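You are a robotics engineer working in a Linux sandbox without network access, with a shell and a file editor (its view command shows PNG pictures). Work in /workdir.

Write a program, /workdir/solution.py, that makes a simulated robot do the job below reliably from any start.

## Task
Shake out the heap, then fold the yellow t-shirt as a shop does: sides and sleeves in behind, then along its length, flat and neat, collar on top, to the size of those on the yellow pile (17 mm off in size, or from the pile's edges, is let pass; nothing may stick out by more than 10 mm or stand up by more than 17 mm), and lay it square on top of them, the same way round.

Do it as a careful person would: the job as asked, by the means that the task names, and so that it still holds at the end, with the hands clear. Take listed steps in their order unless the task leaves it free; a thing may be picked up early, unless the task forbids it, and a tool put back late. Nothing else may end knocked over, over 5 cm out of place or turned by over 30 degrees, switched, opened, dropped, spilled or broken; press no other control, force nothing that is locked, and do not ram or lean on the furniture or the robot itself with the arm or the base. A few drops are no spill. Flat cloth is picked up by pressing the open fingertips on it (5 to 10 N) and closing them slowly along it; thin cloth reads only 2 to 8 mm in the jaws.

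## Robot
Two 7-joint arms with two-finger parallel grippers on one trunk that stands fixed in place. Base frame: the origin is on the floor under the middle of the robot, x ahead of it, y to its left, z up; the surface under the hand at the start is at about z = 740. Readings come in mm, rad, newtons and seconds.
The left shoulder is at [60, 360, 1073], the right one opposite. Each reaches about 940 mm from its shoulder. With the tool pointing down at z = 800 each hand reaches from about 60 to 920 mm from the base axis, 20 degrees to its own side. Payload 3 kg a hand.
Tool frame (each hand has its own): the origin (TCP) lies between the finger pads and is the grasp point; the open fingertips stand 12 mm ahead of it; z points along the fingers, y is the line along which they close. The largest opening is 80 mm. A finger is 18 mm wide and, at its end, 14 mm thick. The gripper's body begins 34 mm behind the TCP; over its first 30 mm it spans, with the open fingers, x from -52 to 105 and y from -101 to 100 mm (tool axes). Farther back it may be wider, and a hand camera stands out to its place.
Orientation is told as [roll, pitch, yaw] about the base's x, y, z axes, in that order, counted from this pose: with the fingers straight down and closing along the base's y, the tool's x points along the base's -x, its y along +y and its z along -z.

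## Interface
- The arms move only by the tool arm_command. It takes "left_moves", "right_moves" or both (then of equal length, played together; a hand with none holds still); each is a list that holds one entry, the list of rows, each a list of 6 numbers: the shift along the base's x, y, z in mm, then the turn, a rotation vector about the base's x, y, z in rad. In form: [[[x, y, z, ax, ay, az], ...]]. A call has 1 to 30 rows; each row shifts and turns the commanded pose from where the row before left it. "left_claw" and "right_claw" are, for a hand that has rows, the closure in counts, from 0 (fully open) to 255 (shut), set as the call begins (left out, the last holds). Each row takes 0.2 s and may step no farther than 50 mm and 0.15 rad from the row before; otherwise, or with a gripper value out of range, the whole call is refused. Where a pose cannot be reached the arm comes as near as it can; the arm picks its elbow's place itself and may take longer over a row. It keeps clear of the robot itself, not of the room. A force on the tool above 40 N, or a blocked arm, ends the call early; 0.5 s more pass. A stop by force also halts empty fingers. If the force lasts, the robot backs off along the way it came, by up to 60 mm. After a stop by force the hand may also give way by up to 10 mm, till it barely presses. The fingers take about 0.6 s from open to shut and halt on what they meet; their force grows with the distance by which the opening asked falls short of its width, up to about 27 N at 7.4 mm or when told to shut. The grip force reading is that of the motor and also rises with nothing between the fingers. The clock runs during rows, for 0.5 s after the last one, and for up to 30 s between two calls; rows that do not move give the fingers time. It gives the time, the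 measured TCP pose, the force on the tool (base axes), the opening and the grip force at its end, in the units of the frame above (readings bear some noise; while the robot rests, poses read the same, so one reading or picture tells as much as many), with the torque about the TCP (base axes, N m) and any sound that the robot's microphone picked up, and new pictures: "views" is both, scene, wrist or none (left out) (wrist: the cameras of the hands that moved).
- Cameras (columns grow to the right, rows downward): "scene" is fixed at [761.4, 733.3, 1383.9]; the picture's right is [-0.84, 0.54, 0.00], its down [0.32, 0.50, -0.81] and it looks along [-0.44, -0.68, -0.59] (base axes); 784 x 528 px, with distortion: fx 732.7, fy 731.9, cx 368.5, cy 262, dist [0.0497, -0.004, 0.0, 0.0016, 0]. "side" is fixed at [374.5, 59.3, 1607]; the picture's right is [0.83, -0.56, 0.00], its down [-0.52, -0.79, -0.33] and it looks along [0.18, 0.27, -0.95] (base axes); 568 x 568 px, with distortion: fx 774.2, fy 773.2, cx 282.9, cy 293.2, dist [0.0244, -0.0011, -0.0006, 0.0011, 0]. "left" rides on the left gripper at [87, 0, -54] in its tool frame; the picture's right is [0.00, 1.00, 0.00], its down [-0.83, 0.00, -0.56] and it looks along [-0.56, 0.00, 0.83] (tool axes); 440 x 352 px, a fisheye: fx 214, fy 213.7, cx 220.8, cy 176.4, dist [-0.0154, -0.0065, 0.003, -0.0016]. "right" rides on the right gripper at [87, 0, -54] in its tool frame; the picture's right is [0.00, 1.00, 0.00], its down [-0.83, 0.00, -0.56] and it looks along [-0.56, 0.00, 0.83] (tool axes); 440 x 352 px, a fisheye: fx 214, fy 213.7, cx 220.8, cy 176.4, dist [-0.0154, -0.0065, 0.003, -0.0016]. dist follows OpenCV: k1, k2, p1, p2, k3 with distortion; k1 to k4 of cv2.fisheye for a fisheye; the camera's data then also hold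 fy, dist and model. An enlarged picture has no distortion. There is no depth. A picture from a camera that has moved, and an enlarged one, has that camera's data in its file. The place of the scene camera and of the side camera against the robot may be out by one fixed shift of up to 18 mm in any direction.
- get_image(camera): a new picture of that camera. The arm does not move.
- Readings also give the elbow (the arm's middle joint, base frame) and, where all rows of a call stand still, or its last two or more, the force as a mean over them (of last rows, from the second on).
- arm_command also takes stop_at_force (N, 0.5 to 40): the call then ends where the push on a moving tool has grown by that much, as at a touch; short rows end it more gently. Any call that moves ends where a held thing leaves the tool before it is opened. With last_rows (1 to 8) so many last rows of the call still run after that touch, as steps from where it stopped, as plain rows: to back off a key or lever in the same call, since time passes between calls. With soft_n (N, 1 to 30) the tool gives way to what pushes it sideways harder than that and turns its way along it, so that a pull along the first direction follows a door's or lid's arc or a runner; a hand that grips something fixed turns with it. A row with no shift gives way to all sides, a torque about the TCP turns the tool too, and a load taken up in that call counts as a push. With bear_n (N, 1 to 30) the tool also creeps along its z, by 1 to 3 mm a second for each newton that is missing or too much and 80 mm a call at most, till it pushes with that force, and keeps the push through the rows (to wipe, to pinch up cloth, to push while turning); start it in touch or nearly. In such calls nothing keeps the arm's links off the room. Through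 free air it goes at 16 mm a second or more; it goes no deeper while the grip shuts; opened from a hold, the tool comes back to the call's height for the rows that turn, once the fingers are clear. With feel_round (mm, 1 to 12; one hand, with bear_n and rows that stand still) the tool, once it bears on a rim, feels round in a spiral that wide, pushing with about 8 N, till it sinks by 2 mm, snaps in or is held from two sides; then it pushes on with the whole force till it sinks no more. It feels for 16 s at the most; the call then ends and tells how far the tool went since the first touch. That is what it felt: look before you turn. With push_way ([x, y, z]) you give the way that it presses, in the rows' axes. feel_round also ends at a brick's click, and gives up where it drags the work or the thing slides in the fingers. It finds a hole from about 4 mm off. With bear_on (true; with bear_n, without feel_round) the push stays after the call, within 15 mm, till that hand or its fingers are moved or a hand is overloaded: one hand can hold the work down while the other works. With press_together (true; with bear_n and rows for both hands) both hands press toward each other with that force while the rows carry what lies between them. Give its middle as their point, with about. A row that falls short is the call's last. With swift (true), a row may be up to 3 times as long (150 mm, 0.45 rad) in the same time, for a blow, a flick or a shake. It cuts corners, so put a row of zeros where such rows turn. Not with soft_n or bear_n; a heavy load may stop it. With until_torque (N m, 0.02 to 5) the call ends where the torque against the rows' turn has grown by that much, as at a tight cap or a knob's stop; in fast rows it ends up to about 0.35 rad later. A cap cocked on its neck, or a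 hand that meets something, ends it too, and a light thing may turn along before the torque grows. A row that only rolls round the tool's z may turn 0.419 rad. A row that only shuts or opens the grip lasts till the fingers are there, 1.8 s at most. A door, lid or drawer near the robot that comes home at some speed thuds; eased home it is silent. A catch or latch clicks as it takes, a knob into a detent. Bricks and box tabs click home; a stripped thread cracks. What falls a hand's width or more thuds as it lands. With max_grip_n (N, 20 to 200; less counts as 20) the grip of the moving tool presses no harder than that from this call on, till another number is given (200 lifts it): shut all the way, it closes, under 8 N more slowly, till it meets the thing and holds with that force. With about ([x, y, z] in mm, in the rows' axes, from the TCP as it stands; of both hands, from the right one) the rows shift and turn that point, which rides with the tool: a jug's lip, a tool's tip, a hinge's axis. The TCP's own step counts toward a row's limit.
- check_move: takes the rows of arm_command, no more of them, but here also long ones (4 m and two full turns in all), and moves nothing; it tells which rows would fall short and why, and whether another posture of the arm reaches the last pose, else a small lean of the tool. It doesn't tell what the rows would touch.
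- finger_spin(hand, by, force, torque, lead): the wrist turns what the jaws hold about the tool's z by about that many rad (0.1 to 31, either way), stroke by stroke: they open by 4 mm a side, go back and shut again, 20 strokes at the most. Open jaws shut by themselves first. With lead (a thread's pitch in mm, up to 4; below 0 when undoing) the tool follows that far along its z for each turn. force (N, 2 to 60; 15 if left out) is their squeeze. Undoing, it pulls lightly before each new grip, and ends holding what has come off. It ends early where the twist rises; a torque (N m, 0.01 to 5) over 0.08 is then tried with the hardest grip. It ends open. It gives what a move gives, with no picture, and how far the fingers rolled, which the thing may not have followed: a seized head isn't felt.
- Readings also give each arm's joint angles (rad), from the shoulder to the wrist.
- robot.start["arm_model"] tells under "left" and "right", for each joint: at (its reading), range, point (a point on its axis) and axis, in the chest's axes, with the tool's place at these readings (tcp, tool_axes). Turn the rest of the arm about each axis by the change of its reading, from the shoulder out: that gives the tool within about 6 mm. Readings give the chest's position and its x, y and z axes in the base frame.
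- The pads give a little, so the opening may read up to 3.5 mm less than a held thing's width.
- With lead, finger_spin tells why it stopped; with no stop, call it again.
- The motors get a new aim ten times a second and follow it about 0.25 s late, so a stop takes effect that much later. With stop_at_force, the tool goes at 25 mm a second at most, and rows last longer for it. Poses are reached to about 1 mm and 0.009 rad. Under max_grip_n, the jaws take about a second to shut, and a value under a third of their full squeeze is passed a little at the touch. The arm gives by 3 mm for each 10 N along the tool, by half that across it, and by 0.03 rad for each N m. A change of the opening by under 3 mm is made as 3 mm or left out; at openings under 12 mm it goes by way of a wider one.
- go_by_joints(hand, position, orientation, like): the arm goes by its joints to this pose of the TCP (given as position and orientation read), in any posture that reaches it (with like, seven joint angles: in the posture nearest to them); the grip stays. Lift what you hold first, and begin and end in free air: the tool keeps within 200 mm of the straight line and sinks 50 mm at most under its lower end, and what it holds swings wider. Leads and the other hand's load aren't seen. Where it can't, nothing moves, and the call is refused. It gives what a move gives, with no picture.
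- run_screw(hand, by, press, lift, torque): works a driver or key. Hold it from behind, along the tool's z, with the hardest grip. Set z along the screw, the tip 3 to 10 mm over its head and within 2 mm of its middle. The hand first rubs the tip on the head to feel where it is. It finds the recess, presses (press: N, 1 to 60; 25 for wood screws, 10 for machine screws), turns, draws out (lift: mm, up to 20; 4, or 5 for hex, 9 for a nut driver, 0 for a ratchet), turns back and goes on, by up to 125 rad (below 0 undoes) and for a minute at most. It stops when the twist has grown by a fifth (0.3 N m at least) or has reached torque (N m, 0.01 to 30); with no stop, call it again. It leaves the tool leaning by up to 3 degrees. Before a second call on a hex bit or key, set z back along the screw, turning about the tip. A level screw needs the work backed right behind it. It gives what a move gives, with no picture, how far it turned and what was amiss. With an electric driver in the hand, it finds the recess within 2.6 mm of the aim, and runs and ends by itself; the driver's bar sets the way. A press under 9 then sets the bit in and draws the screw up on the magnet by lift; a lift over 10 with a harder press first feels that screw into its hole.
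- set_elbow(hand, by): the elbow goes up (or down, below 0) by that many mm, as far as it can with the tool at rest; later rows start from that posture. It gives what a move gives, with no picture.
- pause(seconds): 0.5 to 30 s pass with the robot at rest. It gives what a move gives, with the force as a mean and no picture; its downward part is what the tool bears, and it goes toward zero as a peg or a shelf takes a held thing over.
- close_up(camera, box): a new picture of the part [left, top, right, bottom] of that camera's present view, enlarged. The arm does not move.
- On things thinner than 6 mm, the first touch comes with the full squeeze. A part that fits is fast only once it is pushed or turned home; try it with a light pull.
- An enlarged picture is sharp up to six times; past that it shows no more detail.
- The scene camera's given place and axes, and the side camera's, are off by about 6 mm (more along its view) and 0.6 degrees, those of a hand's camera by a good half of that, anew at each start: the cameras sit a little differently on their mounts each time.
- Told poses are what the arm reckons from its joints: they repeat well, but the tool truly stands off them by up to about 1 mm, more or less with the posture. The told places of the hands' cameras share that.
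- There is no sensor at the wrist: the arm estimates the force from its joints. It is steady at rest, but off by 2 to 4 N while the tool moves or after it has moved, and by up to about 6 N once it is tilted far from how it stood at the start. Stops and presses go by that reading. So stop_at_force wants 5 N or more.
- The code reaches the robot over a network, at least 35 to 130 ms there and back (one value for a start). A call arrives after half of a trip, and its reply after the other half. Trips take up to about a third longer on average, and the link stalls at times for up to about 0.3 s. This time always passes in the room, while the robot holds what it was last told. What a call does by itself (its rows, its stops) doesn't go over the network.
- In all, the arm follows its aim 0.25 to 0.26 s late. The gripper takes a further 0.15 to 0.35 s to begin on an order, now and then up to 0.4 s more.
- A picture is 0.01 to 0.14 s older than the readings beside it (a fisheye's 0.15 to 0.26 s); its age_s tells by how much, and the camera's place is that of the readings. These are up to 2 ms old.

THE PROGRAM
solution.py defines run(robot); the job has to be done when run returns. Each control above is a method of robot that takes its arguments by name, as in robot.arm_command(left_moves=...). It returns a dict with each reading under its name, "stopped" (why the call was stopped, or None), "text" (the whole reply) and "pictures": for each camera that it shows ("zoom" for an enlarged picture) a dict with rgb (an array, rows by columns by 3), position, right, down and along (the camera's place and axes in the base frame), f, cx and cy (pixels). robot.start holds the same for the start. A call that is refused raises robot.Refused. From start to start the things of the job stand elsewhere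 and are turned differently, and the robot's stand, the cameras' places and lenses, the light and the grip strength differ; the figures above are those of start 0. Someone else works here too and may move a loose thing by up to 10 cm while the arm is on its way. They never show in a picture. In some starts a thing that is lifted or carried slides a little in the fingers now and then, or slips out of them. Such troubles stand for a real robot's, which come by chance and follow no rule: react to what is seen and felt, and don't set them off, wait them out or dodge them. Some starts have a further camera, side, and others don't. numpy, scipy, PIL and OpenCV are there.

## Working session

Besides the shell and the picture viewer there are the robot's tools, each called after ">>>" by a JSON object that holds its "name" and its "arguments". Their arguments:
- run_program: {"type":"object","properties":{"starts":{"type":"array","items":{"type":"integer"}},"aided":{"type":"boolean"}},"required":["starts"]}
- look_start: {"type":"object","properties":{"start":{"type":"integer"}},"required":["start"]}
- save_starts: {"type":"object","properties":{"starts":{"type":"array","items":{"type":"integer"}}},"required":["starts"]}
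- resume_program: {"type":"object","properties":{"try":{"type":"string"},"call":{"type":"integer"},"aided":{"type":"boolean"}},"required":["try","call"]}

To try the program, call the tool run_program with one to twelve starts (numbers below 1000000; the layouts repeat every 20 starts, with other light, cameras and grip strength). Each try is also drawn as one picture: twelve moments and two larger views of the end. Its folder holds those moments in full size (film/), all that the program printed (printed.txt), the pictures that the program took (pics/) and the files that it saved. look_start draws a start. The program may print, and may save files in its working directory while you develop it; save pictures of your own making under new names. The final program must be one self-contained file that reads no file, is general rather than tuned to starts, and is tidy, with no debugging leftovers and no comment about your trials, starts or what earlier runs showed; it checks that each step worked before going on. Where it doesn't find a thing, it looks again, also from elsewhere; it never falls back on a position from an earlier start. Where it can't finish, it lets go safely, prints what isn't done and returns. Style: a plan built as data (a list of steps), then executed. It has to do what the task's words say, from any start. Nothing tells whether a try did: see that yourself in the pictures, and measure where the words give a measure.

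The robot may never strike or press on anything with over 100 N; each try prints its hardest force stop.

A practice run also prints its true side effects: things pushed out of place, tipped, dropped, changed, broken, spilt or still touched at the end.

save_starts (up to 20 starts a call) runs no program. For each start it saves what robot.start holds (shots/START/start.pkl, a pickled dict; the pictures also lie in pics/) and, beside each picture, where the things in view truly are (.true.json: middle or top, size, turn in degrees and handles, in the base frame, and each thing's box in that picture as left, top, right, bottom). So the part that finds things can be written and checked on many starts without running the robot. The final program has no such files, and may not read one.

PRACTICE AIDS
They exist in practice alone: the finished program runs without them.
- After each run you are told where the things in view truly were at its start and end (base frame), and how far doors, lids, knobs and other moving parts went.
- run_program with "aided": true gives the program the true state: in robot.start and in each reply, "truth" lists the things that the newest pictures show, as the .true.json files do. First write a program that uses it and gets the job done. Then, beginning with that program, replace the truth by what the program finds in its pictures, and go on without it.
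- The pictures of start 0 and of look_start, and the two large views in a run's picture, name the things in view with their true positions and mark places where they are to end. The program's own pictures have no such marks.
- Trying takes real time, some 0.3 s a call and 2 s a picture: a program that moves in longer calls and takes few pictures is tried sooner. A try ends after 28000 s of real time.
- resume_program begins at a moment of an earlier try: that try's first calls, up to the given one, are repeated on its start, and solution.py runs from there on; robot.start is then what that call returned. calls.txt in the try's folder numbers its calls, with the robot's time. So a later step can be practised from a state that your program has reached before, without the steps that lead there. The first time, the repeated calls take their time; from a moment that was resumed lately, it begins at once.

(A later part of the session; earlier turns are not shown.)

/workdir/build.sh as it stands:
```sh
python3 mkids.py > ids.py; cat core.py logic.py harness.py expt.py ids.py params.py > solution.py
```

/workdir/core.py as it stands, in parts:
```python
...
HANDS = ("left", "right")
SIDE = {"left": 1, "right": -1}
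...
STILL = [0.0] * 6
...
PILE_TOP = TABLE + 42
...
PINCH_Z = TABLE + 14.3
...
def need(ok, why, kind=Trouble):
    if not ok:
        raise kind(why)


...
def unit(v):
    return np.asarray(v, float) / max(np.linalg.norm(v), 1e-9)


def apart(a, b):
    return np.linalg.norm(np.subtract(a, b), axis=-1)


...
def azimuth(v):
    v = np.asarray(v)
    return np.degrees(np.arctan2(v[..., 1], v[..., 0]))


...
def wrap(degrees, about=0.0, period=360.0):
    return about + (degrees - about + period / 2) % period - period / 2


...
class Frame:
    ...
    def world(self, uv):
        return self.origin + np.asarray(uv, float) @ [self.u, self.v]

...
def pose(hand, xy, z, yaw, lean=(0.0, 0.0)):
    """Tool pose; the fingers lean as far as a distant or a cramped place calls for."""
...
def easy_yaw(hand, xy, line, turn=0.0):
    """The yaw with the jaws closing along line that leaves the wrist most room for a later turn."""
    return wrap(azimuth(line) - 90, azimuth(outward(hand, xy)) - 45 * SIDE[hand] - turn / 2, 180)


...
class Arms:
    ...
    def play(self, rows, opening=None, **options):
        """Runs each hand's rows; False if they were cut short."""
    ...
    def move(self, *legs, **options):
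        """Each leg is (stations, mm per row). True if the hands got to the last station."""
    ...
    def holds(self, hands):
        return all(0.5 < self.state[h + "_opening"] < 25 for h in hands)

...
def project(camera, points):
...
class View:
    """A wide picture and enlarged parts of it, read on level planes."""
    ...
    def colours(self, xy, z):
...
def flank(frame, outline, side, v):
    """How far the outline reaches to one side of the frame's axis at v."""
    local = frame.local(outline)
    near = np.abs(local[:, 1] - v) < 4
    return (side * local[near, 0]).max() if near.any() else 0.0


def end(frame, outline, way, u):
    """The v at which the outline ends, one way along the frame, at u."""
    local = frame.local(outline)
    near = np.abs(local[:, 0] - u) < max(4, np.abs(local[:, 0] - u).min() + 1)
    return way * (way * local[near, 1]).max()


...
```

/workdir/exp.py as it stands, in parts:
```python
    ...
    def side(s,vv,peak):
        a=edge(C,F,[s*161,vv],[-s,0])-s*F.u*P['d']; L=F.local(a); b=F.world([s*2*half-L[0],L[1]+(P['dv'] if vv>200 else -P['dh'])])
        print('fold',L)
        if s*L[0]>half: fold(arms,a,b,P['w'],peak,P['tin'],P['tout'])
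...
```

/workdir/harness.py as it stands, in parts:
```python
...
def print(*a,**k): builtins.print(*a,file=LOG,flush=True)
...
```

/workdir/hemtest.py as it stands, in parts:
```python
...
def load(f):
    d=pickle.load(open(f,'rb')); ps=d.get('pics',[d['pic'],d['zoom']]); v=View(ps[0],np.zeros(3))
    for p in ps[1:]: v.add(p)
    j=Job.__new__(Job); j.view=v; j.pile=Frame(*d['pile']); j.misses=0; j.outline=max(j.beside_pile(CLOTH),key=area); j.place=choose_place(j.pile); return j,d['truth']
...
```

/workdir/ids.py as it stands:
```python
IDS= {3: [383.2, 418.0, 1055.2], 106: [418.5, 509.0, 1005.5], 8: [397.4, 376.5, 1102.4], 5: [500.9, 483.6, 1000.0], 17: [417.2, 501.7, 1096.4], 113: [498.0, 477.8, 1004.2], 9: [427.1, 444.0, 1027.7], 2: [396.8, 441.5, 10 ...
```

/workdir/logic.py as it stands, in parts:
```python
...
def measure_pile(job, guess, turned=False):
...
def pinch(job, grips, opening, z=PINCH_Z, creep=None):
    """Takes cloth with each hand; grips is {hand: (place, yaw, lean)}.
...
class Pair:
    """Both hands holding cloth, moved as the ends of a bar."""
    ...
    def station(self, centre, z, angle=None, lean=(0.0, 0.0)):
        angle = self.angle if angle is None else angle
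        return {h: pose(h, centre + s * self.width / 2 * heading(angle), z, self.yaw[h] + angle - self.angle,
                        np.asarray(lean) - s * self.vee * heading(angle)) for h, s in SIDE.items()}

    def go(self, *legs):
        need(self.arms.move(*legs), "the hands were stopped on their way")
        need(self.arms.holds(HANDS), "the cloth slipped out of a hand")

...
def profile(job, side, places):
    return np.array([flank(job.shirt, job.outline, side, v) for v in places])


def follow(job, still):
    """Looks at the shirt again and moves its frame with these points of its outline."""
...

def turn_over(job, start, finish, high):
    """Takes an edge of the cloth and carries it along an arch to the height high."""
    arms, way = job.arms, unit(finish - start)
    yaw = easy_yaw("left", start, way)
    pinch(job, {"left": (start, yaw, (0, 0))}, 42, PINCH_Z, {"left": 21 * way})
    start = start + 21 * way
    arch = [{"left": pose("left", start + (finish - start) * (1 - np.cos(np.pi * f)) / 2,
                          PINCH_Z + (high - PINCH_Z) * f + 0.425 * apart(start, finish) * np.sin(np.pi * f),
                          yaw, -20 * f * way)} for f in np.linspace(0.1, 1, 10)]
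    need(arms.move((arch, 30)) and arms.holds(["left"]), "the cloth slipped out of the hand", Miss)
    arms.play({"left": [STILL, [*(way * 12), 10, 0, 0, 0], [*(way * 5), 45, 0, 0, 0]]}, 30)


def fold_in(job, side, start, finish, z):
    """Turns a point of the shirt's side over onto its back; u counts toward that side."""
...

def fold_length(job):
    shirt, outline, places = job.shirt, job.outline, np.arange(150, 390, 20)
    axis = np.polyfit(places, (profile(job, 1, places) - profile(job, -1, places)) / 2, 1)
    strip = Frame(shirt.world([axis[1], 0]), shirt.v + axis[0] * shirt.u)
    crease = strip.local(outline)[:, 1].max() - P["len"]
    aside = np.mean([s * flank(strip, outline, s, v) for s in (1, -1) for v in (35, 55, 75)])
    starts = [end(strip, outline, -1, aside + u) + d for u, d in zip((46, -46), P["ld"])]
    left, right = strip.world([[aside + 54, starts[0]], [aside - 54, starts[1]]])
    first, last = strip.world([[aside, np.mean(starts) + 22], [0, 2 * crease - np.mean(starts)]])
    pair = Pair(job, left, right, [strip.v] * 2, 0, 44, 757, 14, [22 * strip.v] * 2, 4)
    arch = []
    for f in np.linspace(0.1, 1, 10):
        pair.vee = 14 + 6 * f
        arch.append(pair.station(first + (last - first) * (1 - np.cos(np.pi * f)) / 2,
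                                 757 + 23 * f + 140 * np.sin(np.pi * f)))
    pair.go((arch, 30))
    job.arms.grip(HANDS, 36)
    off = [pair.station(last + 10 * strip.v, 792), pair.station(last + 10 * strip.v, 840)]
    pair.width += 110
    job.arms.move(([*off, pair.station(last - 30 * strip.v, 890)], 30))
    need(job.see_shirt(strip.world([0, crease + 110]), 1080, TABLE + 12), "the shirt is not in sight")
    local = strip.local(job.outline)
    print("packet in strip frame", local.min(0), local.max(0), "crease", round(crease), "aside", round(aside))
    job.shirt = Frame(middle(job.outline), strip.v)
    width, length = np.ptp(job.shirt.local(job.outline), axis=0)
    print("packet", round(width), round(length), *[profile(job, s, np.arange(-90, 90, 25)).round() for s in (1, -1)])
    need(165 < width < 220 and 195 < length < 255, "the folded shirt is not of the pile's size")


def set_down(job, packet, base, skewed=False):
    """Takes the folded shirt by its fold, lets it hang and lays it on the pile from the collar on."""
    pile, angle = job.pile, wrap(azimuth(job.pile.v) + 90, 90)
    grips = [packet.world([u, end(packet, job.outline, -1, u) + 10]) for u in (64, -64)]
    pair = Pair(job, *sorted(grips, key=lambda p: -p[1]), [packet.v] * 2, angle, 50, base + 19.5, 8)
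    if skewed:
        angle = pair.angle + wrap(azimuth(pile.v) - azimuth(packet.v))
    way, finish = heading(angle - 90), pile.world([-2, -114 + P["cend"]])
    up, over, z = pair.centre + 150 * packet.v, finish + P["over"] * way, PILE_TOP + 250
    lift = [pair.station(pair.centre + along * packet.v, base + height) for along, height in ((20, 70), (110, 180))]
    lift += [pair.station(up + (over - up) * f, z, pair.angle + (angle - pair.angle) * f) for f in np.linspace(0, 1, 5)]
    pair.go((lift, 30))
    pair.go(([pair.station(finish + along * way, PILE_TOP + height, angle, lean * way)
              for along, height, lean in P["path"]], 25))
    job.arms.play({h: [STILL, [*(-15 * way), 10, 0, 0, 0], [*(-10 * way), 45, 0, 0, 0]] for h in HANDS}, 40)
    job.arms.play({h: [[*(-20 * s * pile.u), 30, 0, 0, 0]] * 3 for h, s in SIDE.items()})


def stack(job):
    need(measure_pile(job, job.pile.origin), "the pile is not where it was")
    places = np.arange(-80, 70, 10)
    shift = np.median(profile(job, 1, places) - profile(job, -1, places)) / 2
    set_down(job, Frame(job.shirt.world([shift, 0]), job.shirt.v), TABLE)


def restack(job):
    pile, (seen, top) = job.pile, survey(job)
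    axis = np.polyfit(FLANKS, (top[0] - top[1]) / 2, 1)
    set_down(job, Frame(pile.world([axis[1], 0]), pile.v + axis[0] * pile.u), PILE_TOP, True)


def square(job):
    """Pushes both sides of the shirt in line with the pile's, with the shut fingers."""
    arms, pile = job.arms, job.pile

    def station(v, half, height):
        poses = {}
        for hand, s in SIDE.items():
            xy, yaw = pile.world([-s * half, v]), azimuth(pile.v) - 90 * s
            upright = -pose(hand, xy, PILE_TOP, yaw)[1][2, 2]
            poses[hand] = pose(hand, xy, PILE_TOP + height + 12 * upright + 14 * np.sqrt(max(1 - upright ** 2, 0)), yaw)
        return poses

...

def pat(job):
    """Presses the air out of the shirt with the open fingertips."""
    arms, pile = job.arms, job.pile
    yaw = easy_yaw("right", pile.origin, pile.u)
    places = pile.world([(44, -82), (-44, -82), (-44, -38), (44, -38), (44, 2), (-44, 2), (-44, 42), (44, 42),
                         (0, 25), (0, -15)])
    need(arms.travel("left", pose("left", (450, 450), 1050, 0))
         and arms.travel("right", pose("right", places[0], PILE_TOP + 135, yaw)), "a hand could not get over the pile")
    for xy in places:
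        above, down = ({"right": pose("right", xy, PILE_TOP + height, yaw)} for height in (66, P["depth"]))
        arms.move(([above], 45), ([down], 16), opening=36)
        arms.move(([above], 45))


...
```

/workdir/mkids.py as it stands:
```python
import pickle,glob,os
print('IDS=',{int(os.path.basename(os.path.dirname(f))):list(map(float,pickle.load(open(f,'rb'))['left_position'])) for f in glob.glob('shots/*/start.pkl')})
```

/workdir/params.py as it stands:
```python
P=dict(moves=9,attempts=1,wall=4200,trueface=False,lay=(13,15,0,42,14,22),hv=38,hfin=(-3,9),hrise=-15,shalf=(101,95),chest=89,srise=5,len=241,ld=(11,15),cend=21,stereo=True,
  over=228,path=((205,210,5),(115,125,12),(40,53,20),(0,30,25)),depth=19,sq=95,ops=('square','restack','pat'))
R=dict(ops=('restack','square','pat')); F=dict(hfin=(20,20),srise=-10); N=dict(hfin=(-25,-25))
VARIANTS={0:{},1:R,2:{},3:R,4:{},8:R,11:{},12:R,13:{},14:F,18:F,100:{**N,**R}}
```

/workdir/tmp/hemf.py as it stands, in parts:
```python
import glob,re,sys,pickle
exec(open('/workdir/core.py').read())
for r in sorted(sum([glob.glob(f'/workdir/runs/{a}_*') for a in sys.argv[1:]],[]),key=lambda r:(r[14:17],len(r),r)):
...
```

View /workdir/tmp/m.png

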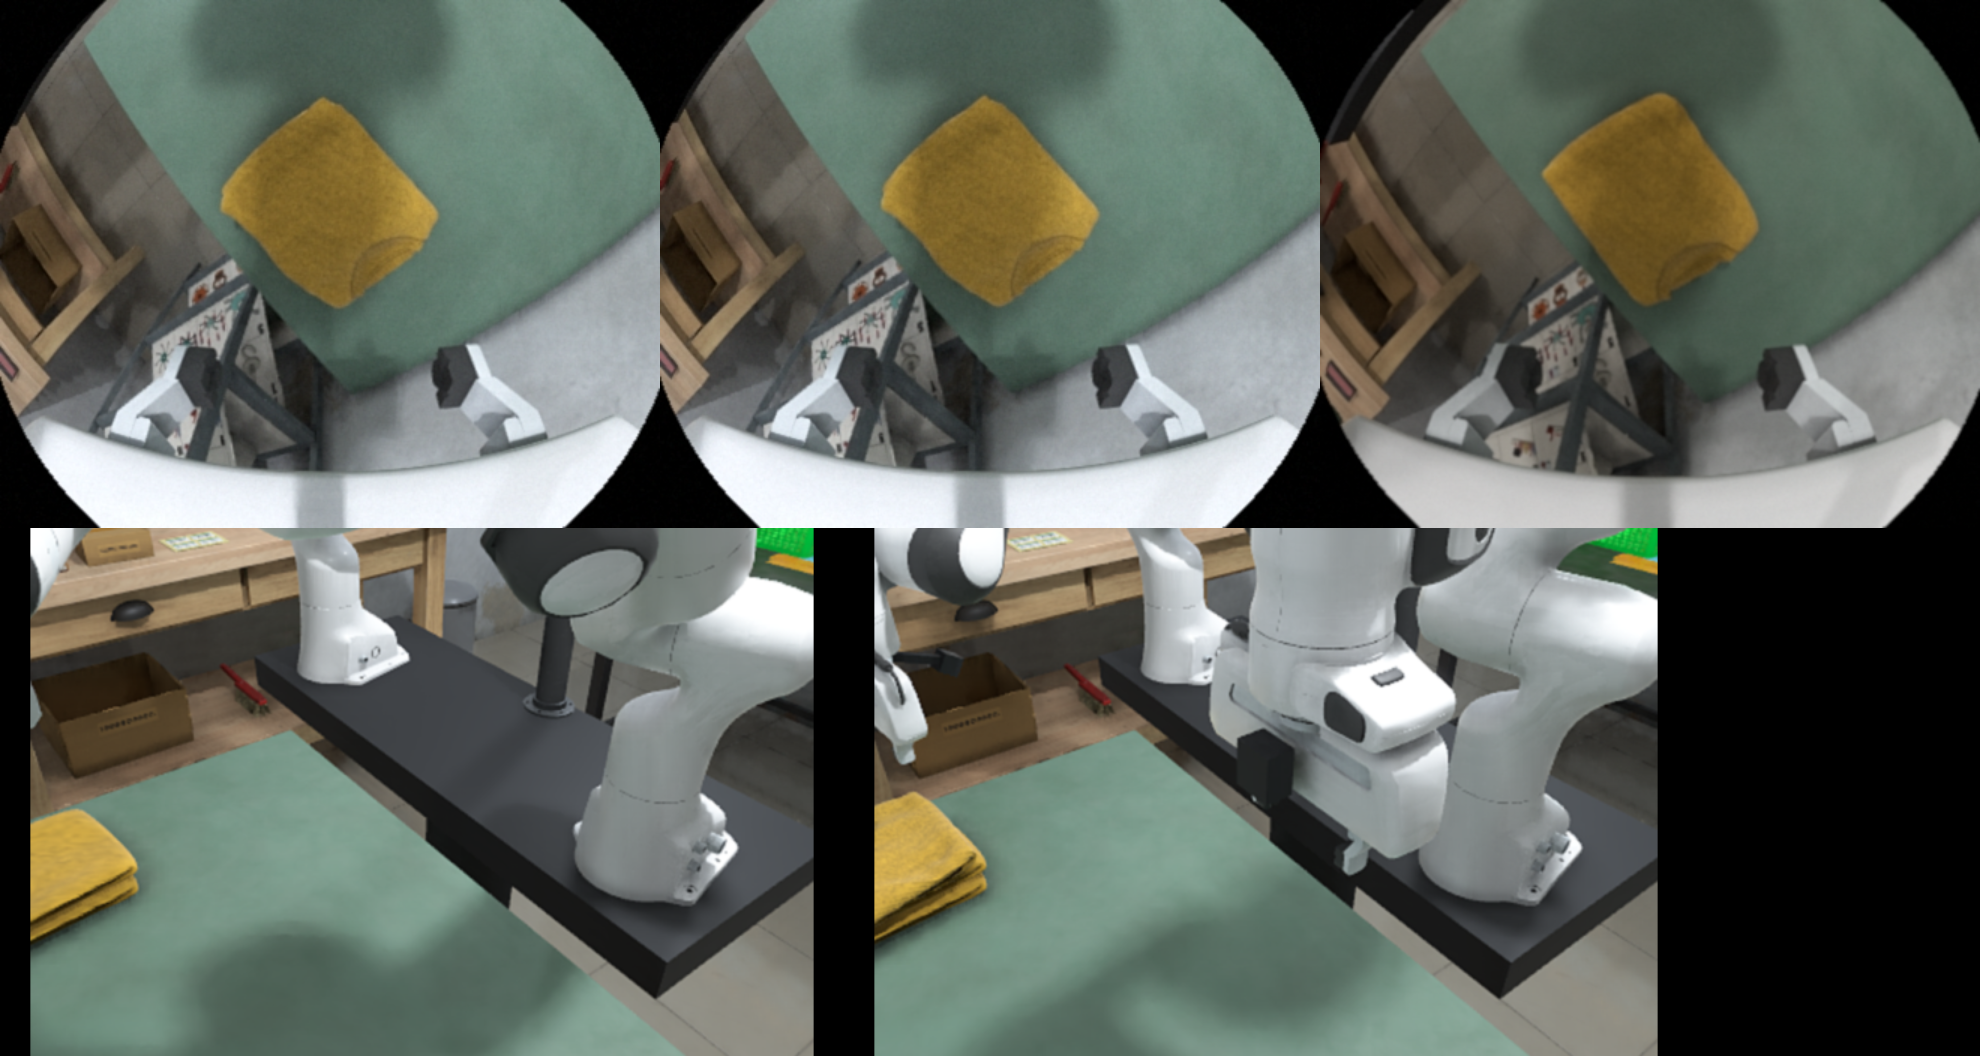

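```bash
cd /workdir && cat > tmp/rack.py <<'EOF'
import glob,pickle,re,sys
exec(open('/workdir/core.py').read())
T=[]
for n in (11,12,1,18):
  for z in (740,1000):
    r=f'/workdir/runs/033_start{n}/'
    st=pickle.load(open(glob.glob(r+'st_*.pkl')[0],'rb')); c=pickle.load(open(r+'snap_02pile.pkl','rb'))
    ps=[st['views'][0][0],st['views'][1][0],c['pics'][0]]
    xy=np.stack(np.meshgrid(np.arange(600,1100,2.),np.arange(0,-500,-2.)),-1); row=[]
    for p in ps:
        v=View(p,np.zeros(3)); im=np.clip(v.colours(xy,z)*1.5,0,255).astype('u1')[:,:,::-1].copy()
        for k in range(0,250,50): cv2.line(im,(k,0),(k,250),(0,0,255),1); cv2.line(im,(0,k),(250,k),(0,0,255),1)
        cv2.circle(im,(int((v.eye[0]-600)/2),int(-v.eye[1]/2)),3,(255,0,0),-1); cv2.putText(im,f'{n} z{z}',(4,240),0,.5,(255,255,255),1); row.append(im)
    T.append(np.hstack(row))
cv2.imwrite('/workdir/tmp/m.png',np.vstack([np.hstack(T[i:i+2]) for i in range(0,8,2)]))
EOF
python3 tmp/rack.py
```

```text
(no output)
```

View /workdir/tmp/m.png

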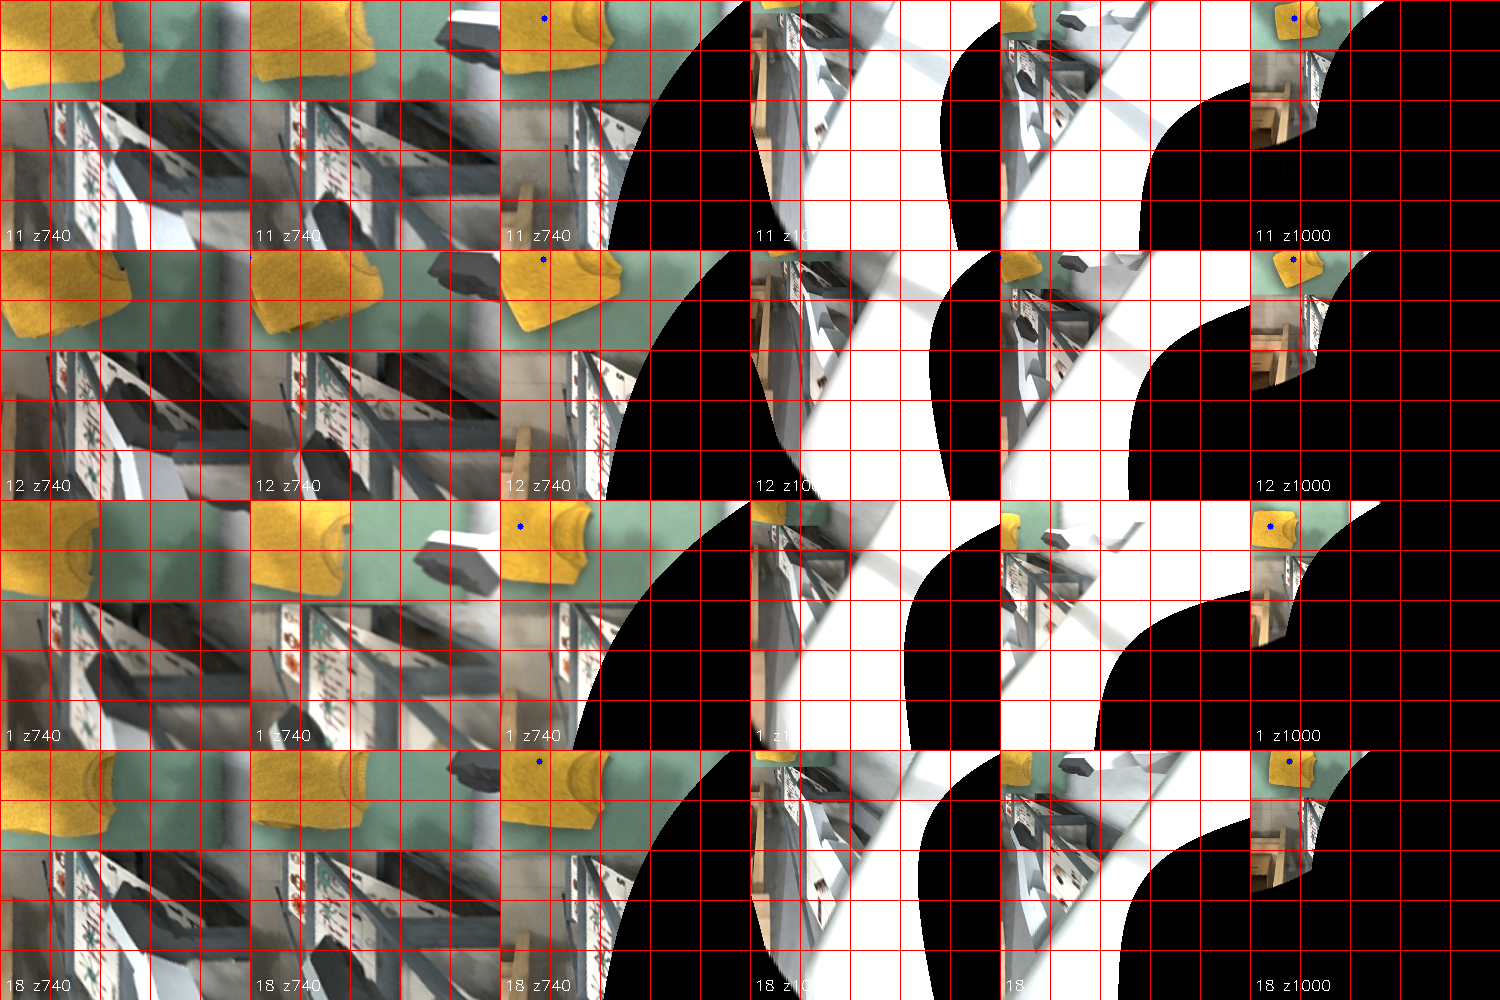

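```bash
cd /workdir && cat > tmp/rack2.py <<'EOF'
import glob,pickle,re,sys
exec(open('/workdir/core.py').read())
P=[]
for n,k in ((11,1),(1,1),(1,0),(3,0),(8,1),(4,0)):
    st=pickle.load(open(glob.glob(f'/workdir/runs/033_start{n}/st_*.pkl')[0],'rb')); P.append(st['views'][k][0])
R=[]
for y in (-250,-270,-290):
    X,Z=np.meshgrid(np.arange(700,1000,1.),np.arange(1150,550,-2.)); pts=np.stack([X,X*0+y,Z],-1); row=[]
    for p in P:
        uv=project(p,pts).astype('f4'); im=np.clip(cv2.remap(np.asarray(p['rgb'],'f4'),uv,None,cv2.INTER_CUBIC)*1.8,0,255).astype('u1')[:,:,::-1].copy()
        for k in range(0,300,50): cv2.line(im,(k,0),(k,300),(0,0,255),1)
        cv2.putText(im,f"y{y} eye {p['position'][:2].round().astype(int)}",(4,290),0,.5,(0,255,255),1); row.append(im)
    R.append(np.hstack(row))
cv2.imwrite('/workdir/tmp/m.png',np.vstack(R))
EOF
python3 tmp/rack2.py
```

```text
(no output)
```

View /workdir/tmp/m.png

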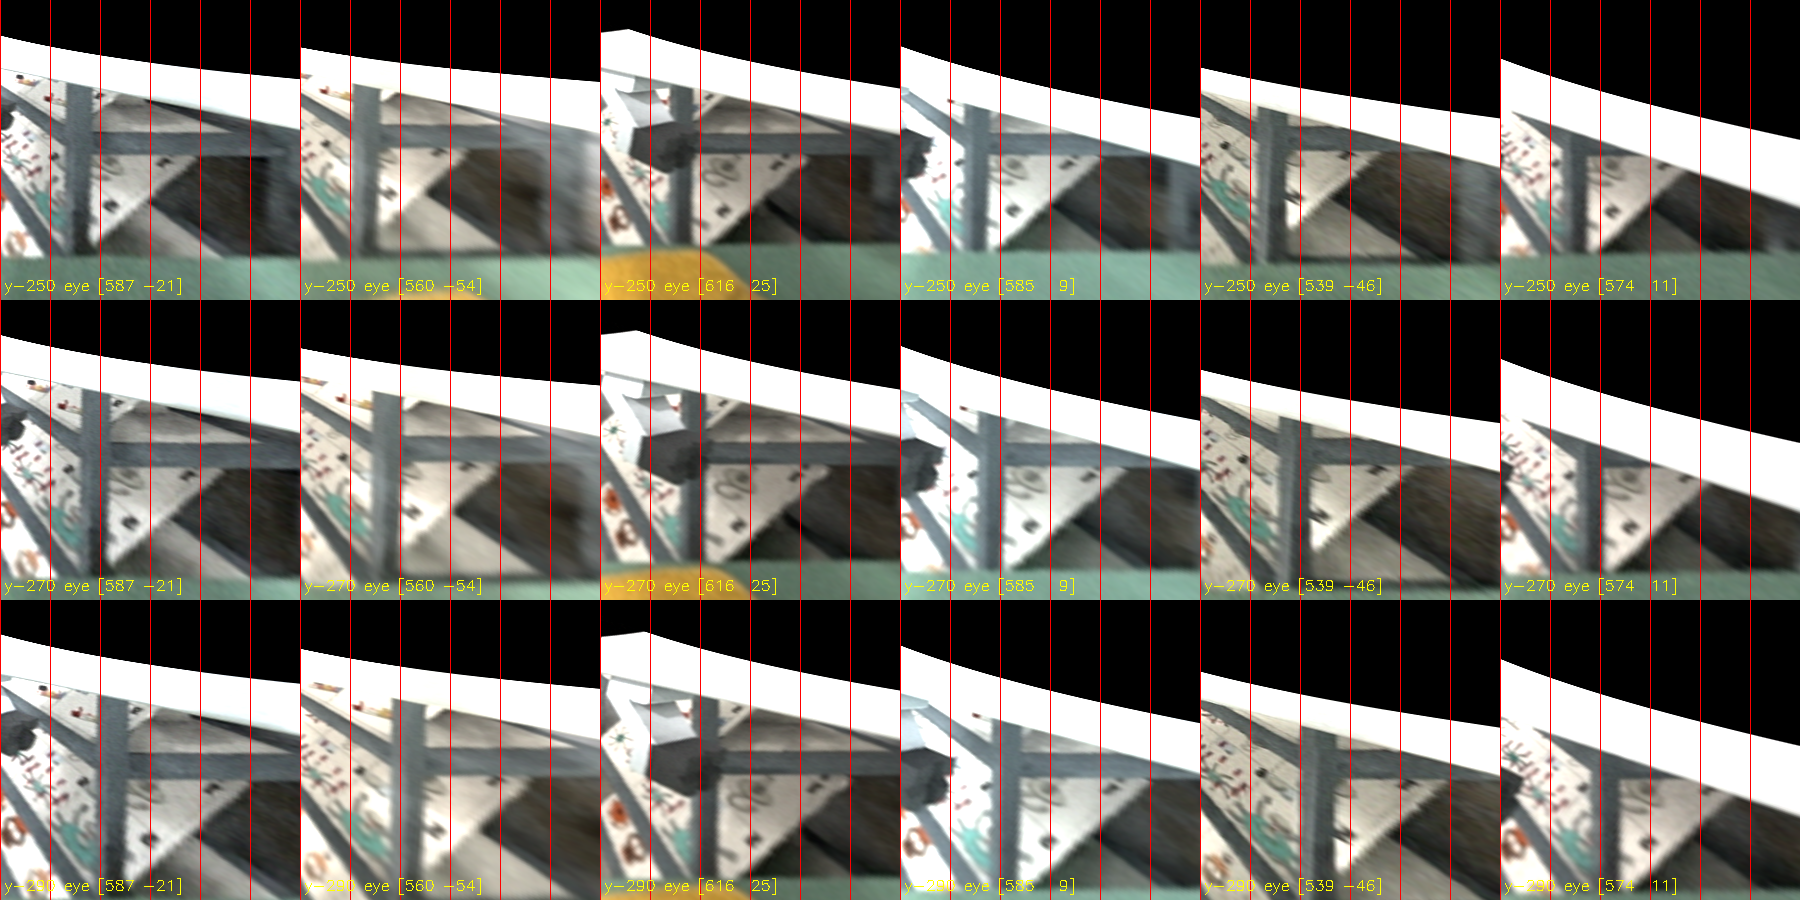

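```bash
cd /workdir && cp logic.py old/logic_033.py && python3 - <<'EOF'
l=open('logic.py').read()
a=l.index('def turn_over'); b=l.index('def fold_length')
l=l[:a]+'''def fold_in(job, side, start, finish, high, upper=False, bow=0.0):
    """Carries a point of the shirt's side over onto its back, along an arch; u counts toward that side.

    With upper, the fingers stay above the bottom layer and take only the cloth that lies on it.
    """
    print("fold", side, np.round(start), np.round(finish), upper)
    arms, shirt = job.arms, job.shirt
    still = shirt.local(job.outline)[::3]
    still = still[(side * still[:, 0] < 55) | (still[:, 1] > 410) & (start[1] < 200)]
    start, finish = shirt.world(np.array([start, finish]) * [side, 1])
    way = unit(finish - start)
    yaw = easy_yaw("left", start, way)
    opening, low, creep = P["upper"] if upper else (42, PINCH_Z, 21)
    pinch(job, {"left": (start, yaw, (0, 0))}, opening, low, {"left": creep * way})
    start = start + creep * way
    arch = [{"left": pose("left", start + (finish - start) * (1 - np.cos(np.pi * f)) / 2
                          + bow * np.sin(np.pi * f) * shirt.v,
                          low + (high - low) * f + 0.425 * apart(start, finish) * np.sin(np.pi * f),
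                          yaw, -20 * f * way)} for f in np.linspace(0.1, 1, 10)]
    need(arms.move((arch, 30)) and arms.holds(["left"]), "the cloth slipped out of the hand", Miss)
    arms.play({"left": [STILL, [*(way * 12), 10, 0, 0, 0], [*(way * 5), 45, 0, 0, 0]]}, 30)
    follow(job, still)


def fold_sleeve(job, side):
    local = job.shirt.local(job.outline)
    local = local[(local[:, 1] > 200) & (local[:, 1] < 380)]
    v = np.clip(local[np.argmax(side * local[:, 0]), 1] - 10, 295, 320)
    edge, half = flank(job.shirt, job.outline, side, v) - 8, P["shalf"][side < 0]
    if side < 0:
        half += np.clip(0.7 * (P["chest"] - profile(job, 1, (260, 310, 360)).mean()), -8, 8)
    fold_in(job, side, (edge, v), (2 * half - edge, v + P['srise'][side < 0]), 768 if side > 0 else 774, bow=P["bow"])
    need(flank(job.shirt, job.outline, side, v) < 130, "the sleeve fell back", Miss)


def fold_side(job, side):
    """Folds the side in at the hem, where it may have come part of the way with the sleeve."""
    v = end(job.shirt, job.outline, -1, side * min(120, profile(job, side, (40, 70)).max() - 15)) + 38
    edge, high = flank(job.shirt, job.outline, side, v), 764 if side > 0 else 769
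    if edge > 124:
        fold_in(job, side, (edge - 10, v), (P["hfin"][side < 0], v - 15), high)
    else:
        fold_in(job, side, (edge - P["ud"], v), (P["hfin"][side < 0] + 5, v + 3), high, upper=True)
    need(flank(job.shirt, job.outline, side, v) < 104, "the side fell back", Miss)
    need(profile(job, side, np.arange(30, 390, 20)).max() < 115, "a side is not folded in")


'''+l[b:]
a=l.index('def set_down'); b=l.index('def pat(')
l=l[:a]+'''def stack(job):
    """Takes the folded shirt by its fold, lets it hang and lays it on the pile from the collar on."""
    packet, places = job.shirt, np.arange(-80, 70, 10)
    shift = np.median(profile(job, 1, places) - profile(job, -1, places)) / 2
    left, right = [packet.world([shift + u, end(packet, job.outline, -1, shift + u) + 10]) for u in (64, -64)]
    need(measure_pile(job, job.pile.origin), "the pile is not where it was")
    pile = job.pile
    angle = wrap(azimuth(pile.v) + 90, 90)
    pair = Pair(job, left, right, [packet.v] * 2, angle, 50, 759.5, 8)
    finish = pile.world([-2, -114 + P["cend"]])
    up, over = pair.centre + 150 * packet.v, finish + 228 * pile.v
    lift = [pair.station(pair.centre + along * packet.v, height) for along, height in ((20, 810), (110, 920))]
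    lift += [pair.station(up + (over - up) * f, PILE_TOP + 250, pair.angle + (angle - pair.angle) * f)
             for f in np.linspace(0, 1, 5)]
    pair.go((lift, 30))
    pair.go(([pair.station(finish + along * pile.v, PILE_TOP + height, angle, lean * pile.v)
              for along, height, lean in ((205, 210, 5), (115, 125, 12), (40, 53, 20), (0, 30, 25))], 25))
    job.arms.play({h: [STILL, [*(-15 * pile.v), 10, 0, 0, 0], [*(-10 * pile.v), 45, 0, 0, 0]] for h in HANDS}, 40)
    job.arms.play({h: [[*(-20 * s * pile.u), 30, 0, 0, 0]] * 3 for h, s in SIDE.items()})


'''+l[b:]
open('logic.py','w').write(l)
open('params.py','w').write('''P=dict(moves=9,attempts=1,wall=4200,trueface=False,lay=(13,15,0,42,14,22),hfin=(-3,9),shalf=(102,96),chest=90,srise=(5,5),len=244,ld=(11,15),cend=18,stereo=True,
  depth=19,ops=('pat',),bow=0,upper=(30,757,-15),ud=27)
BW=dict(bow=28,srise=(-6,0)); U1=dict(srise=(-7,5)); U2=dict(srise=(-7,5),upper=(34,757.5,17),ud=24)
VARIANTS={0:BW,1:U1,2:U2,3:U1,4:U2,8:BW,11:U1,12:BW,13:U2,14:BW,18:U1,101:BW}
''')
EOF
grep -n "shots" mkids.py; ls shots | tr '\n' ' '; sh build.sh && python3 mock.py ik | grep -E "IK|Could|Trace|Error|Not|final|OP|->|fold"
```

```text
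2:print('IDS=',{int(os.path.basename(os.path.dirname(f))):list(map(float,pickle.load(open(f,'rb'))['left_position'])) for f in glob.glob('shots/*/start.pkl')})
0 1 10 100 103 105 106 107 109 11 110 113 115 116 117 119 12 13 14 15 16 17 18 19 2 3 4 5 6 7 8 9 fold 1 [204. 295.] [  0. 300.] False
fold 1 [129.  65.] [-3. 50.] False
fold -1 [184. 320.] [ 16. 325.] False
fold -1 [150.  62.] [ 9. 47.] False
final off 86.8 out 33.0 neck 0.175 slope 13.5 mid -7.8 [-14.7 -78.6  11.9  86.8] [-20.5  -7. ]
  -> something sticks out
OP pat
final off 86.8 out 33.0 neck 0.175 slope 13.5 mid -7.8 [-14.7 -78.6  11.9  86.8] [-20.5  -7. ]
Could not check: something sticks out.
Not done: check
```

```bash
cd /workdir && sed -i 's/101:BW/100:BW/' params.py && sh build.sh && tail -4 solution.py
```

```text
P=dict(moves=9,attempts=1,wall=4200,trueface=False,lay=(13,15,0,42,14,22),hfin=(-3,9),shalf=(102,96),chest=90,srise=(5,5),len=244,ld=(11,15),cend=18,stereo=True,
  depth=19,ops=('pat',),bow=0,upper=(30,757,-15),ud=27)
BW=dict(bow=28,srise=(-6,0)); U1=dict(srise=(-7,5)); U2=dict(srise=(-7,5),upper=(34,757.5,17),ud=24)
VARIANTS={0:BW,1:U1,2:U2,3:U1,4:U2,8:BW,11:U1,12:BW,13:U2,14:BW,18:U1,100:BW}
```

>>> {"name": "run_program", "arguments": {"starts": [0,1,2,3,4,8,11,12,13,14,18,100], "aided": true}}

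```text
start 0: the program ran to its end; ended at 375 s after 191 calls; force stops 0; side effects: none; picture: runs/034_start0/film.png
truly, at the start (base frame, mm): yellow t-shirt middle [595.0, 261.0, 767.0], its own corners (two of the hem, then the upper outer ends) [[605.0, 256.0, 741.0], [572.0, 305.0, 741.0], [550.0, 339.0, 742.0], [645.0, 184.0, 741.0]], the middle of its top edge [599.0, 369.0, 743.0], 25% lying open; folded yellow t-shirt middle [695.0, 14.0, 771.0], turned -60.0 degrees
truly, at the end (base frame, mm): yellow t-shirt middle [685.0, 18.0, 795.0], its own corners (two of the hem, then the upper outer ends) [[728.0, 117.0, 784.0], [750.0, 3.0, 784.0], [733.0, -10.0, 794.0], [674.0, 72.0, 795.0]], the middle of its top edge [783.0, 89.0, 783.0], 29% lying open; folded yellow t-shirt middle [695.0, 14.0, 771.0], turned -60.0 degrees; folded yellow t-shirt middle [701.0, 18.0, 750.0], turned -62.0 degrees

start 1: the program ran to its end; ended at 322 s after 165 calls; force stops 0; side effects: none; picture: runs/034_start1/film.png
truly, at the start (base frame, mm): yellow t-shirt middle [599.0, 285.0, 767.0], its own corners (two of the hem, then the upper outer ends) [[604.0, 294.0, 741.0], [554.0, 263.0, 741.0], [519.0, 244.0, 742.0], [679.0, 331.0, 741.0]], the middle of its top edge [492.0, 294.0, 743.0], 24% lying open; folded yellow t-shirt middle [657.0, -64.0, 771.0], turned -93.0 degrees; folded yellow t-shirt middle [667.0, -64.0, 750.0], turned -96.0 degrees
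truly, at the end (base frame, mm): yellow t-shirt middle [649.0, -67.0, 793.0], its own corners (two of the hem, then the upper outer ends) [[736.0, -38.0, 786.0], [722.0, -122.0, 787.0], [674.0, -111.0, 794.0], [679.0, -21.0, 793.0]], the middle of its top edge [774.0, -74.0, 780.0], 29% lying open; folded yellow t-shirt middle [657.0, -64.0, 771.0], turned -93.0 degrees; folded yellow t-shirt middle [667.0, -64.0, 750.0], turned -96.0 degrees

start 2: the program ran to its end; ended at 318 s after 162 calls; force stops 1, the hardest at 40 N; side effects: none; picture: runs/034_start2/film.png
truly, at the start (base frame, mm): yellow t-shirt middle [601.0, 281.0, 767.0], its own corners (two of the hem, then the upper outer ends) [[608.0, 289.0, 741.0], [552.0, 271.0, 741.0], [514.0, 259.0, 742.0], [689.0, 308.0, 741.0]], the middle of its top edge [499.0, 314.0, 743.0], 24% lying open; folded yellow t-shirt middle [620.0, 41.0, 771.0], turned -99.0 degrees; folded yellow t-shirt middle [630.0, 37.0, 750.0], turned -101.0 degrees
truly, at the end (base frame, mm): yellow t-shirt middle [618.0, 32.0, 791.0], its own corners (two of the hem, then the upper outer ends) [[679.0, 45.0, 785.0], [674.0, -16.0, 785.0], [686.0, -26.0, 783.0], [686.0, 64.0, 783.0]], the middle of its top edge [739.0, 16.0, 765.0], 32% lying open; folded yellow t-shirt middle [620.0, 41.0, 771.0], turned -99.0 degrees; folded yellow t-shirt middle [630.0, 37.0, 750.0], turned -101.0 degrees

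start 3: the program ran to its end; ended at 314 s after 163 calls; force stops 0; side effects: none; picture: runs/034_start3/film.png
truly, at the start (base frame, mm): yellow t-shirt middle [596.0, 288.0, 767.0], its own corners (two of the hem, then the upper outer ends) [[599.0, 298.0, 741.0], [558.0, 255.0, 741.0], [530.0, 227.0, 742.0], [661.0, 353.0, 741.0]], the middle of its top edge [490.0, 268.0, 743.0], 25% lying open; folded yellow t-shirt middle [568.0, -47.0, 771.0], turned -83.0 degrees; folded yellow t-shirt middle [580.0, -38.0, 750.0], turned -86.0 degrees
truly, at the end (base frame, mm): yellow t-shirt middle [558.0, -45.0, 795.0], its own corners (two of the hem, then the upper outer ends) [[622.0, -4.0, 783.0], [629.0, -69.0, 786.0], [573.0, -49.0, 791.0], [589.0, 10.0, 796.0]], the middle of its top edge [681.0, -34.0, 783.0], 29% lying open; folded yellow t-shirt middle [568.0, -47.0, 771.0], turned -83.0 degrees; folded yellow t-shirt middle [580.0, -38.0, 750.0], turned -86.0 degrees

start 4: the program ran to its end; ended at 328 s after 163 calls; force stops 0; side effects: none; picture: runs/034_start4/film.png
truly, at the start (base frame, mm): yellow t-shirt middle [586.0, 258.0, 767.0], its own corners (two of the hem, then the upper outer ends) [[592.0, 249.0, 741.0], [590.0, 308.0, 741.0], [590.0, 348.0, 742.0], [587.0, 166.0, 741.0]], the middle of its top edge [647.0, 347.0, 743.0], 24% lying open; folded yellow t-shirt middle [569.0, -55.0, 771.0], turned -77.0 degrees; folded yellow t-shirt middle [579.0, -43.0, 750.0], turned -79.0 degrees
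truly, at the end (base frame, mm): yellow t-shirt middle [554.0, -54.0, 795.0], its own corners (two of the hem, then the upper outer ends) [[623.0, -22.0, 786.0], [622.0, -63.0, 789.0], [580.0, -91.0, 790.0], [578.0, -23.0, 804.0]], the middle of its top edge [678.0, -42.0, 783.0], 28% lying open; folded yellow t-shirt middle [568.0, -55.0, 771.0], turned -77.0 degrees; folded yellow t-shirt middle [578.0, -43.0, 750.0], turned -79.0 degrees

start 8: the program ran to its end; ended at 318 s after 163 calls; force stops 0; side effects: none; picture: runs/034_start8/film.png
truly, at the start (base frame, mm): yellow t-shirt middle [602.0, 277.0, 767.0], its own corners (two of the hem, then the upper outer ends) [[611.0, 283.0, 741.0], [552.0, 278.0, 741.0], [512.0, 276.0, 742.0], [694.0, 283.0, 741.0]], the middle of its top edge [510.0, 333.0, 743.0], 24% lying open; folded yellow t-shirt middle [582.0, -11.0, 771.0], turned -115.0 degrees; folded yellow t-shirt middle [591.0, -6.0, 750.0], turned -118.0 degrees
truly, at the end (base frame, mm): yellow t-shirt middle [574.0, 0.0, 793.0], its own corners (two of the hem, then the upper outer ends) [[658.0, -12.0, 786.0], [619.0, -68.0, 787.0], [596.0, -18.0, 793.0], [607.0, 32.0, 798.0]], the middle of its top edge [697.0, -35.0, 783.0], 30% lying open; folded yellow t-shirt middle [582.0, -11.0, 771.0], turned -115.0 degrees; folded yellow t-shirt middle [591.0, -6.0, 750.0], turned -118.0 degrees

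start 11: the program ran to its end; ended at 313 s after 163 calls; force stops 0; side effects: none; picture: runs/034_start11/film.png
truly, at the start (base frame, mm): yellow t-shirt middle [568.0, 278.0, 767.0], its own corners (two of the hem, then the upper outer ends) [[558.0, 275.0, 741.0], [615.0, 262.0, 741.0], [654.0, 252.0, 742.0], [479.0, 301.0, 741.0]], the middle of its top edge [639.0, 197.0, 743.0], 25% lying open; folded yellow t-shirt middle [702.0, -45.0, 771.0], turned -83.0 degrees
truly, at the end (base frame, mm): yellow t-shirt middle [692.0, -42.0, 795.0], its own corners (two of the hem, then the upper outer ends) [[760.0, 12.0, 785.0], [756.0, -75.0, 786.0], [711.0, -43.0, 790.0], [696.0, -14.0, 793.0]], the middle of its top edge [821.0, -31.0, 780.0], 29% lying open; folded yellow t-shirt middle [702.0, -45.0, 771.0], turned -83.0 degrees; folded yellow t-shirt middle [714.0, -36.0, 750.0], turned -86.0 degrees

start 12: the program ran to its end; ended at 309 s after 163 calls; force stops 0; side effects: none; picture: runs/034_start12/film.png
truly, at the start (base frame, mm): yellow t-shirt middle [568.0, 277.0, 767.0], its own corners (two of the hem, then the upper outer ends) [[558.0, 274.0, 741.0], [616.0, 264.0, 741.0], [655.0, 255.0, 742.0], [478.0, 296.0, 741.0]], the middle of its top edge [643.0, 200.0, 743.0], 24% lying open; folded yellow t-shirt middle [710.0, -38.0, 771.0], turned -66.0 degrees
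truly, at the end (base frame, mm): yellow t-shirt middle [698.0, -44.0, 794.0], its own corners (two of the hem, then the upper outer ends) [[757.0, 5.0, 787.0], [761.0, -35.0, 789.0], [769.0, -75.0, 794.0], [694.0, -6.0, 796.0]], the middle of its top edge [815.0, 10.0, 783.0], 29% lying open; folded yellow t-shirt middle [710.0, -37.0, 771.0], turned -66.0 degrees; folded yellow t-shirt middle [717.0, -31.0, 750.0], turned -69.0 degrees

start 13: the program ran to its end; ended at 309 s after 163 calls; force stops 0; side effects: none; picture: runs/034_start13/film.png
truly, at the start (base frame, mm): yellow t-shirt middle [597.0, 287.0, 767.0], its own corners (two of the hem, then the upper outer ends) [[601.0, 297.0, 741.0], [557.0, 258.0, 741.0], [525.0, 233.0, 742.0], [669.0, 345.0, 741.0]], the middle of its top edge [490.0, 279.0, 743.0], 25% lying open; folded yellow t-shirt middle [648.0, -12.0, 771.0], turned -102.0 degrees; folded yellow t-shirt middle [658.0, -13.0, 750.0], turned -105.0 degrees
truly, at the end (base frame, mm): yellow t-shirt middle [639.0, -12.0, 795.0], its own corners (two of the hem, then the upper outer ends) [[741.0, 22.0, 786.0], [691.0, -60.0, 787.0], [671.0, -70.0, 788.0], [670.0, 9.0, 795.0]], the middle of its top edge [764.0, -35.0, 781.0], 28% lying open; folded yellow t-shirt middle [648.0, -12.0, 771.0], turned -102.0 degrees; folded yellow t-shirt middle [658.0, -13.0, 750.0], turned -105.0 degrees

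start 14: the program ran to its end; ended at 304 s after 165 calls; force stops 0; side effects: none; picture: runs/034_start14/film.png
truly, at the start (base frame, mm): yellow t-shirt middle [575.0, 288.0, 767.0], its own corners (two of the hem, then the upper outer ends) [[565.0, 293.0, 741.0], [599.0, 245.0, 741.0], [621.0, 212.0, 742.0], [523.0, 365.0, 741.0]], the middle of its top edge [573.0, 181.0, 743.0], 24% lying open; folded yellow t-shirt middle [633.0, -37.0, 771.0], turned -83.0 degrees; folded yellow t-shirt middle [644.0, -27.0, 750.0], turned -86.0 degrees
truly, at the end (base frame, mm): yellow t-shirt middle [629.0, -44.0, 794.0], its own corners (two of the hem, then the upper outer ends) [[694.0, -11.0, 789.0], [678.0, -122.0, 789.0], [690.0, -85.0, 789.0], [645.0, -5.0, 794.0]], the middle of its top edge [748.0, -27.0, 783.0], 31% lying open; folded yellow t-shirt middle [633.0, -37.0, 771.0], turned -83.0 degrees; folded yellow t-shirt middle [644.0, -27.0, 750.0], turned -86.0 degrees

start 18: the program ran to its end; ended at 316 s after 163 calls; force stops 0; side effects: none; picture: runs/034_start18/film.png
truly, at the start (base frame, mm): yellow t-shirt middle [579.0, 291.0, 767.0], its own corners (two of the hem, then the upper outer ends) [[572.0, 299.0, 741.0], [589.0, 243.0, 741.0], [599.0, 204.0, 742.0], [555.0, 380.0, 741.0]], the middle of its top edge [543.0, 190.0, 743.0], 24% lying open; folded yellow t-shirt middle [691.0, -46.0, 771.0], turned -95.0 degrees; folded yellow t-shirt middle [701.0, -48.0, 750.0], turned -98.0 degrees
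truly, at the end (base frame, mm): yellow t-shirt middle [676.0, -45.0, 794.0], its own corners (two of the hem, then the upper outer ends) [[747.0, 32.0, 787.0], [764.0, -88.0, 788.0], [688.0, -79.0, 791.0], [687.0, -5.0, 792.0]], the middle of its top edge [793.0, -53.0, 783.0], 28% lying open; folded yellow t-shirt middle [691.0, -46.0, 771.0], turned -95.0 degrees; folded yellow t-shirt middle [701.0, -48.0, 750.0], turned -98.0 degrees

start 100: the program ran to its end; ended at 321 s after 165 calls; force stops 0; side effects: none; picture: runs/034_start100/film.png
truly, at the start (base frame, mm): yellow t-shirt middle [595.0, 262.0, 767.0], its own corners (two of the hem, then the upper outer ends) [[604.0, 257.0, 741.0], [572.0, 305.0, 741.0], [550.0, 339.0, 742.0], [645.0, 184.0, 741.0]], the middle of its top edge [599.0, 369.0, 743.0], 25% lying open; folded yellow t-shirt middle [695.0, 14.0, 771.0], turned -60.0 degrees; folded yellow t-shirt middle [701.0, 19.0, 750.0], turned -62.0 degrees
truly, at the end (base frame, mm): yellow t-shirt middle [686.0, 10.0, 793.0], its own corners (two of the hem, then the upper outer ends) [[737.0, 70.0, 788.0], [769.0, 1.0, 789.0], [746.0, 2.0, 791.0], [685.0, 70.0, 793.0]], the middle of its top edge [786.0, 82.0, 784.0], 31% lying open; folded yellow t-shirt middle [695.0, 14.0, 771.0], turned -60.0 degrees; folded yellow t-shirt middle [701.0, 19.0, 750.0], turned -62.0 degrees
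```

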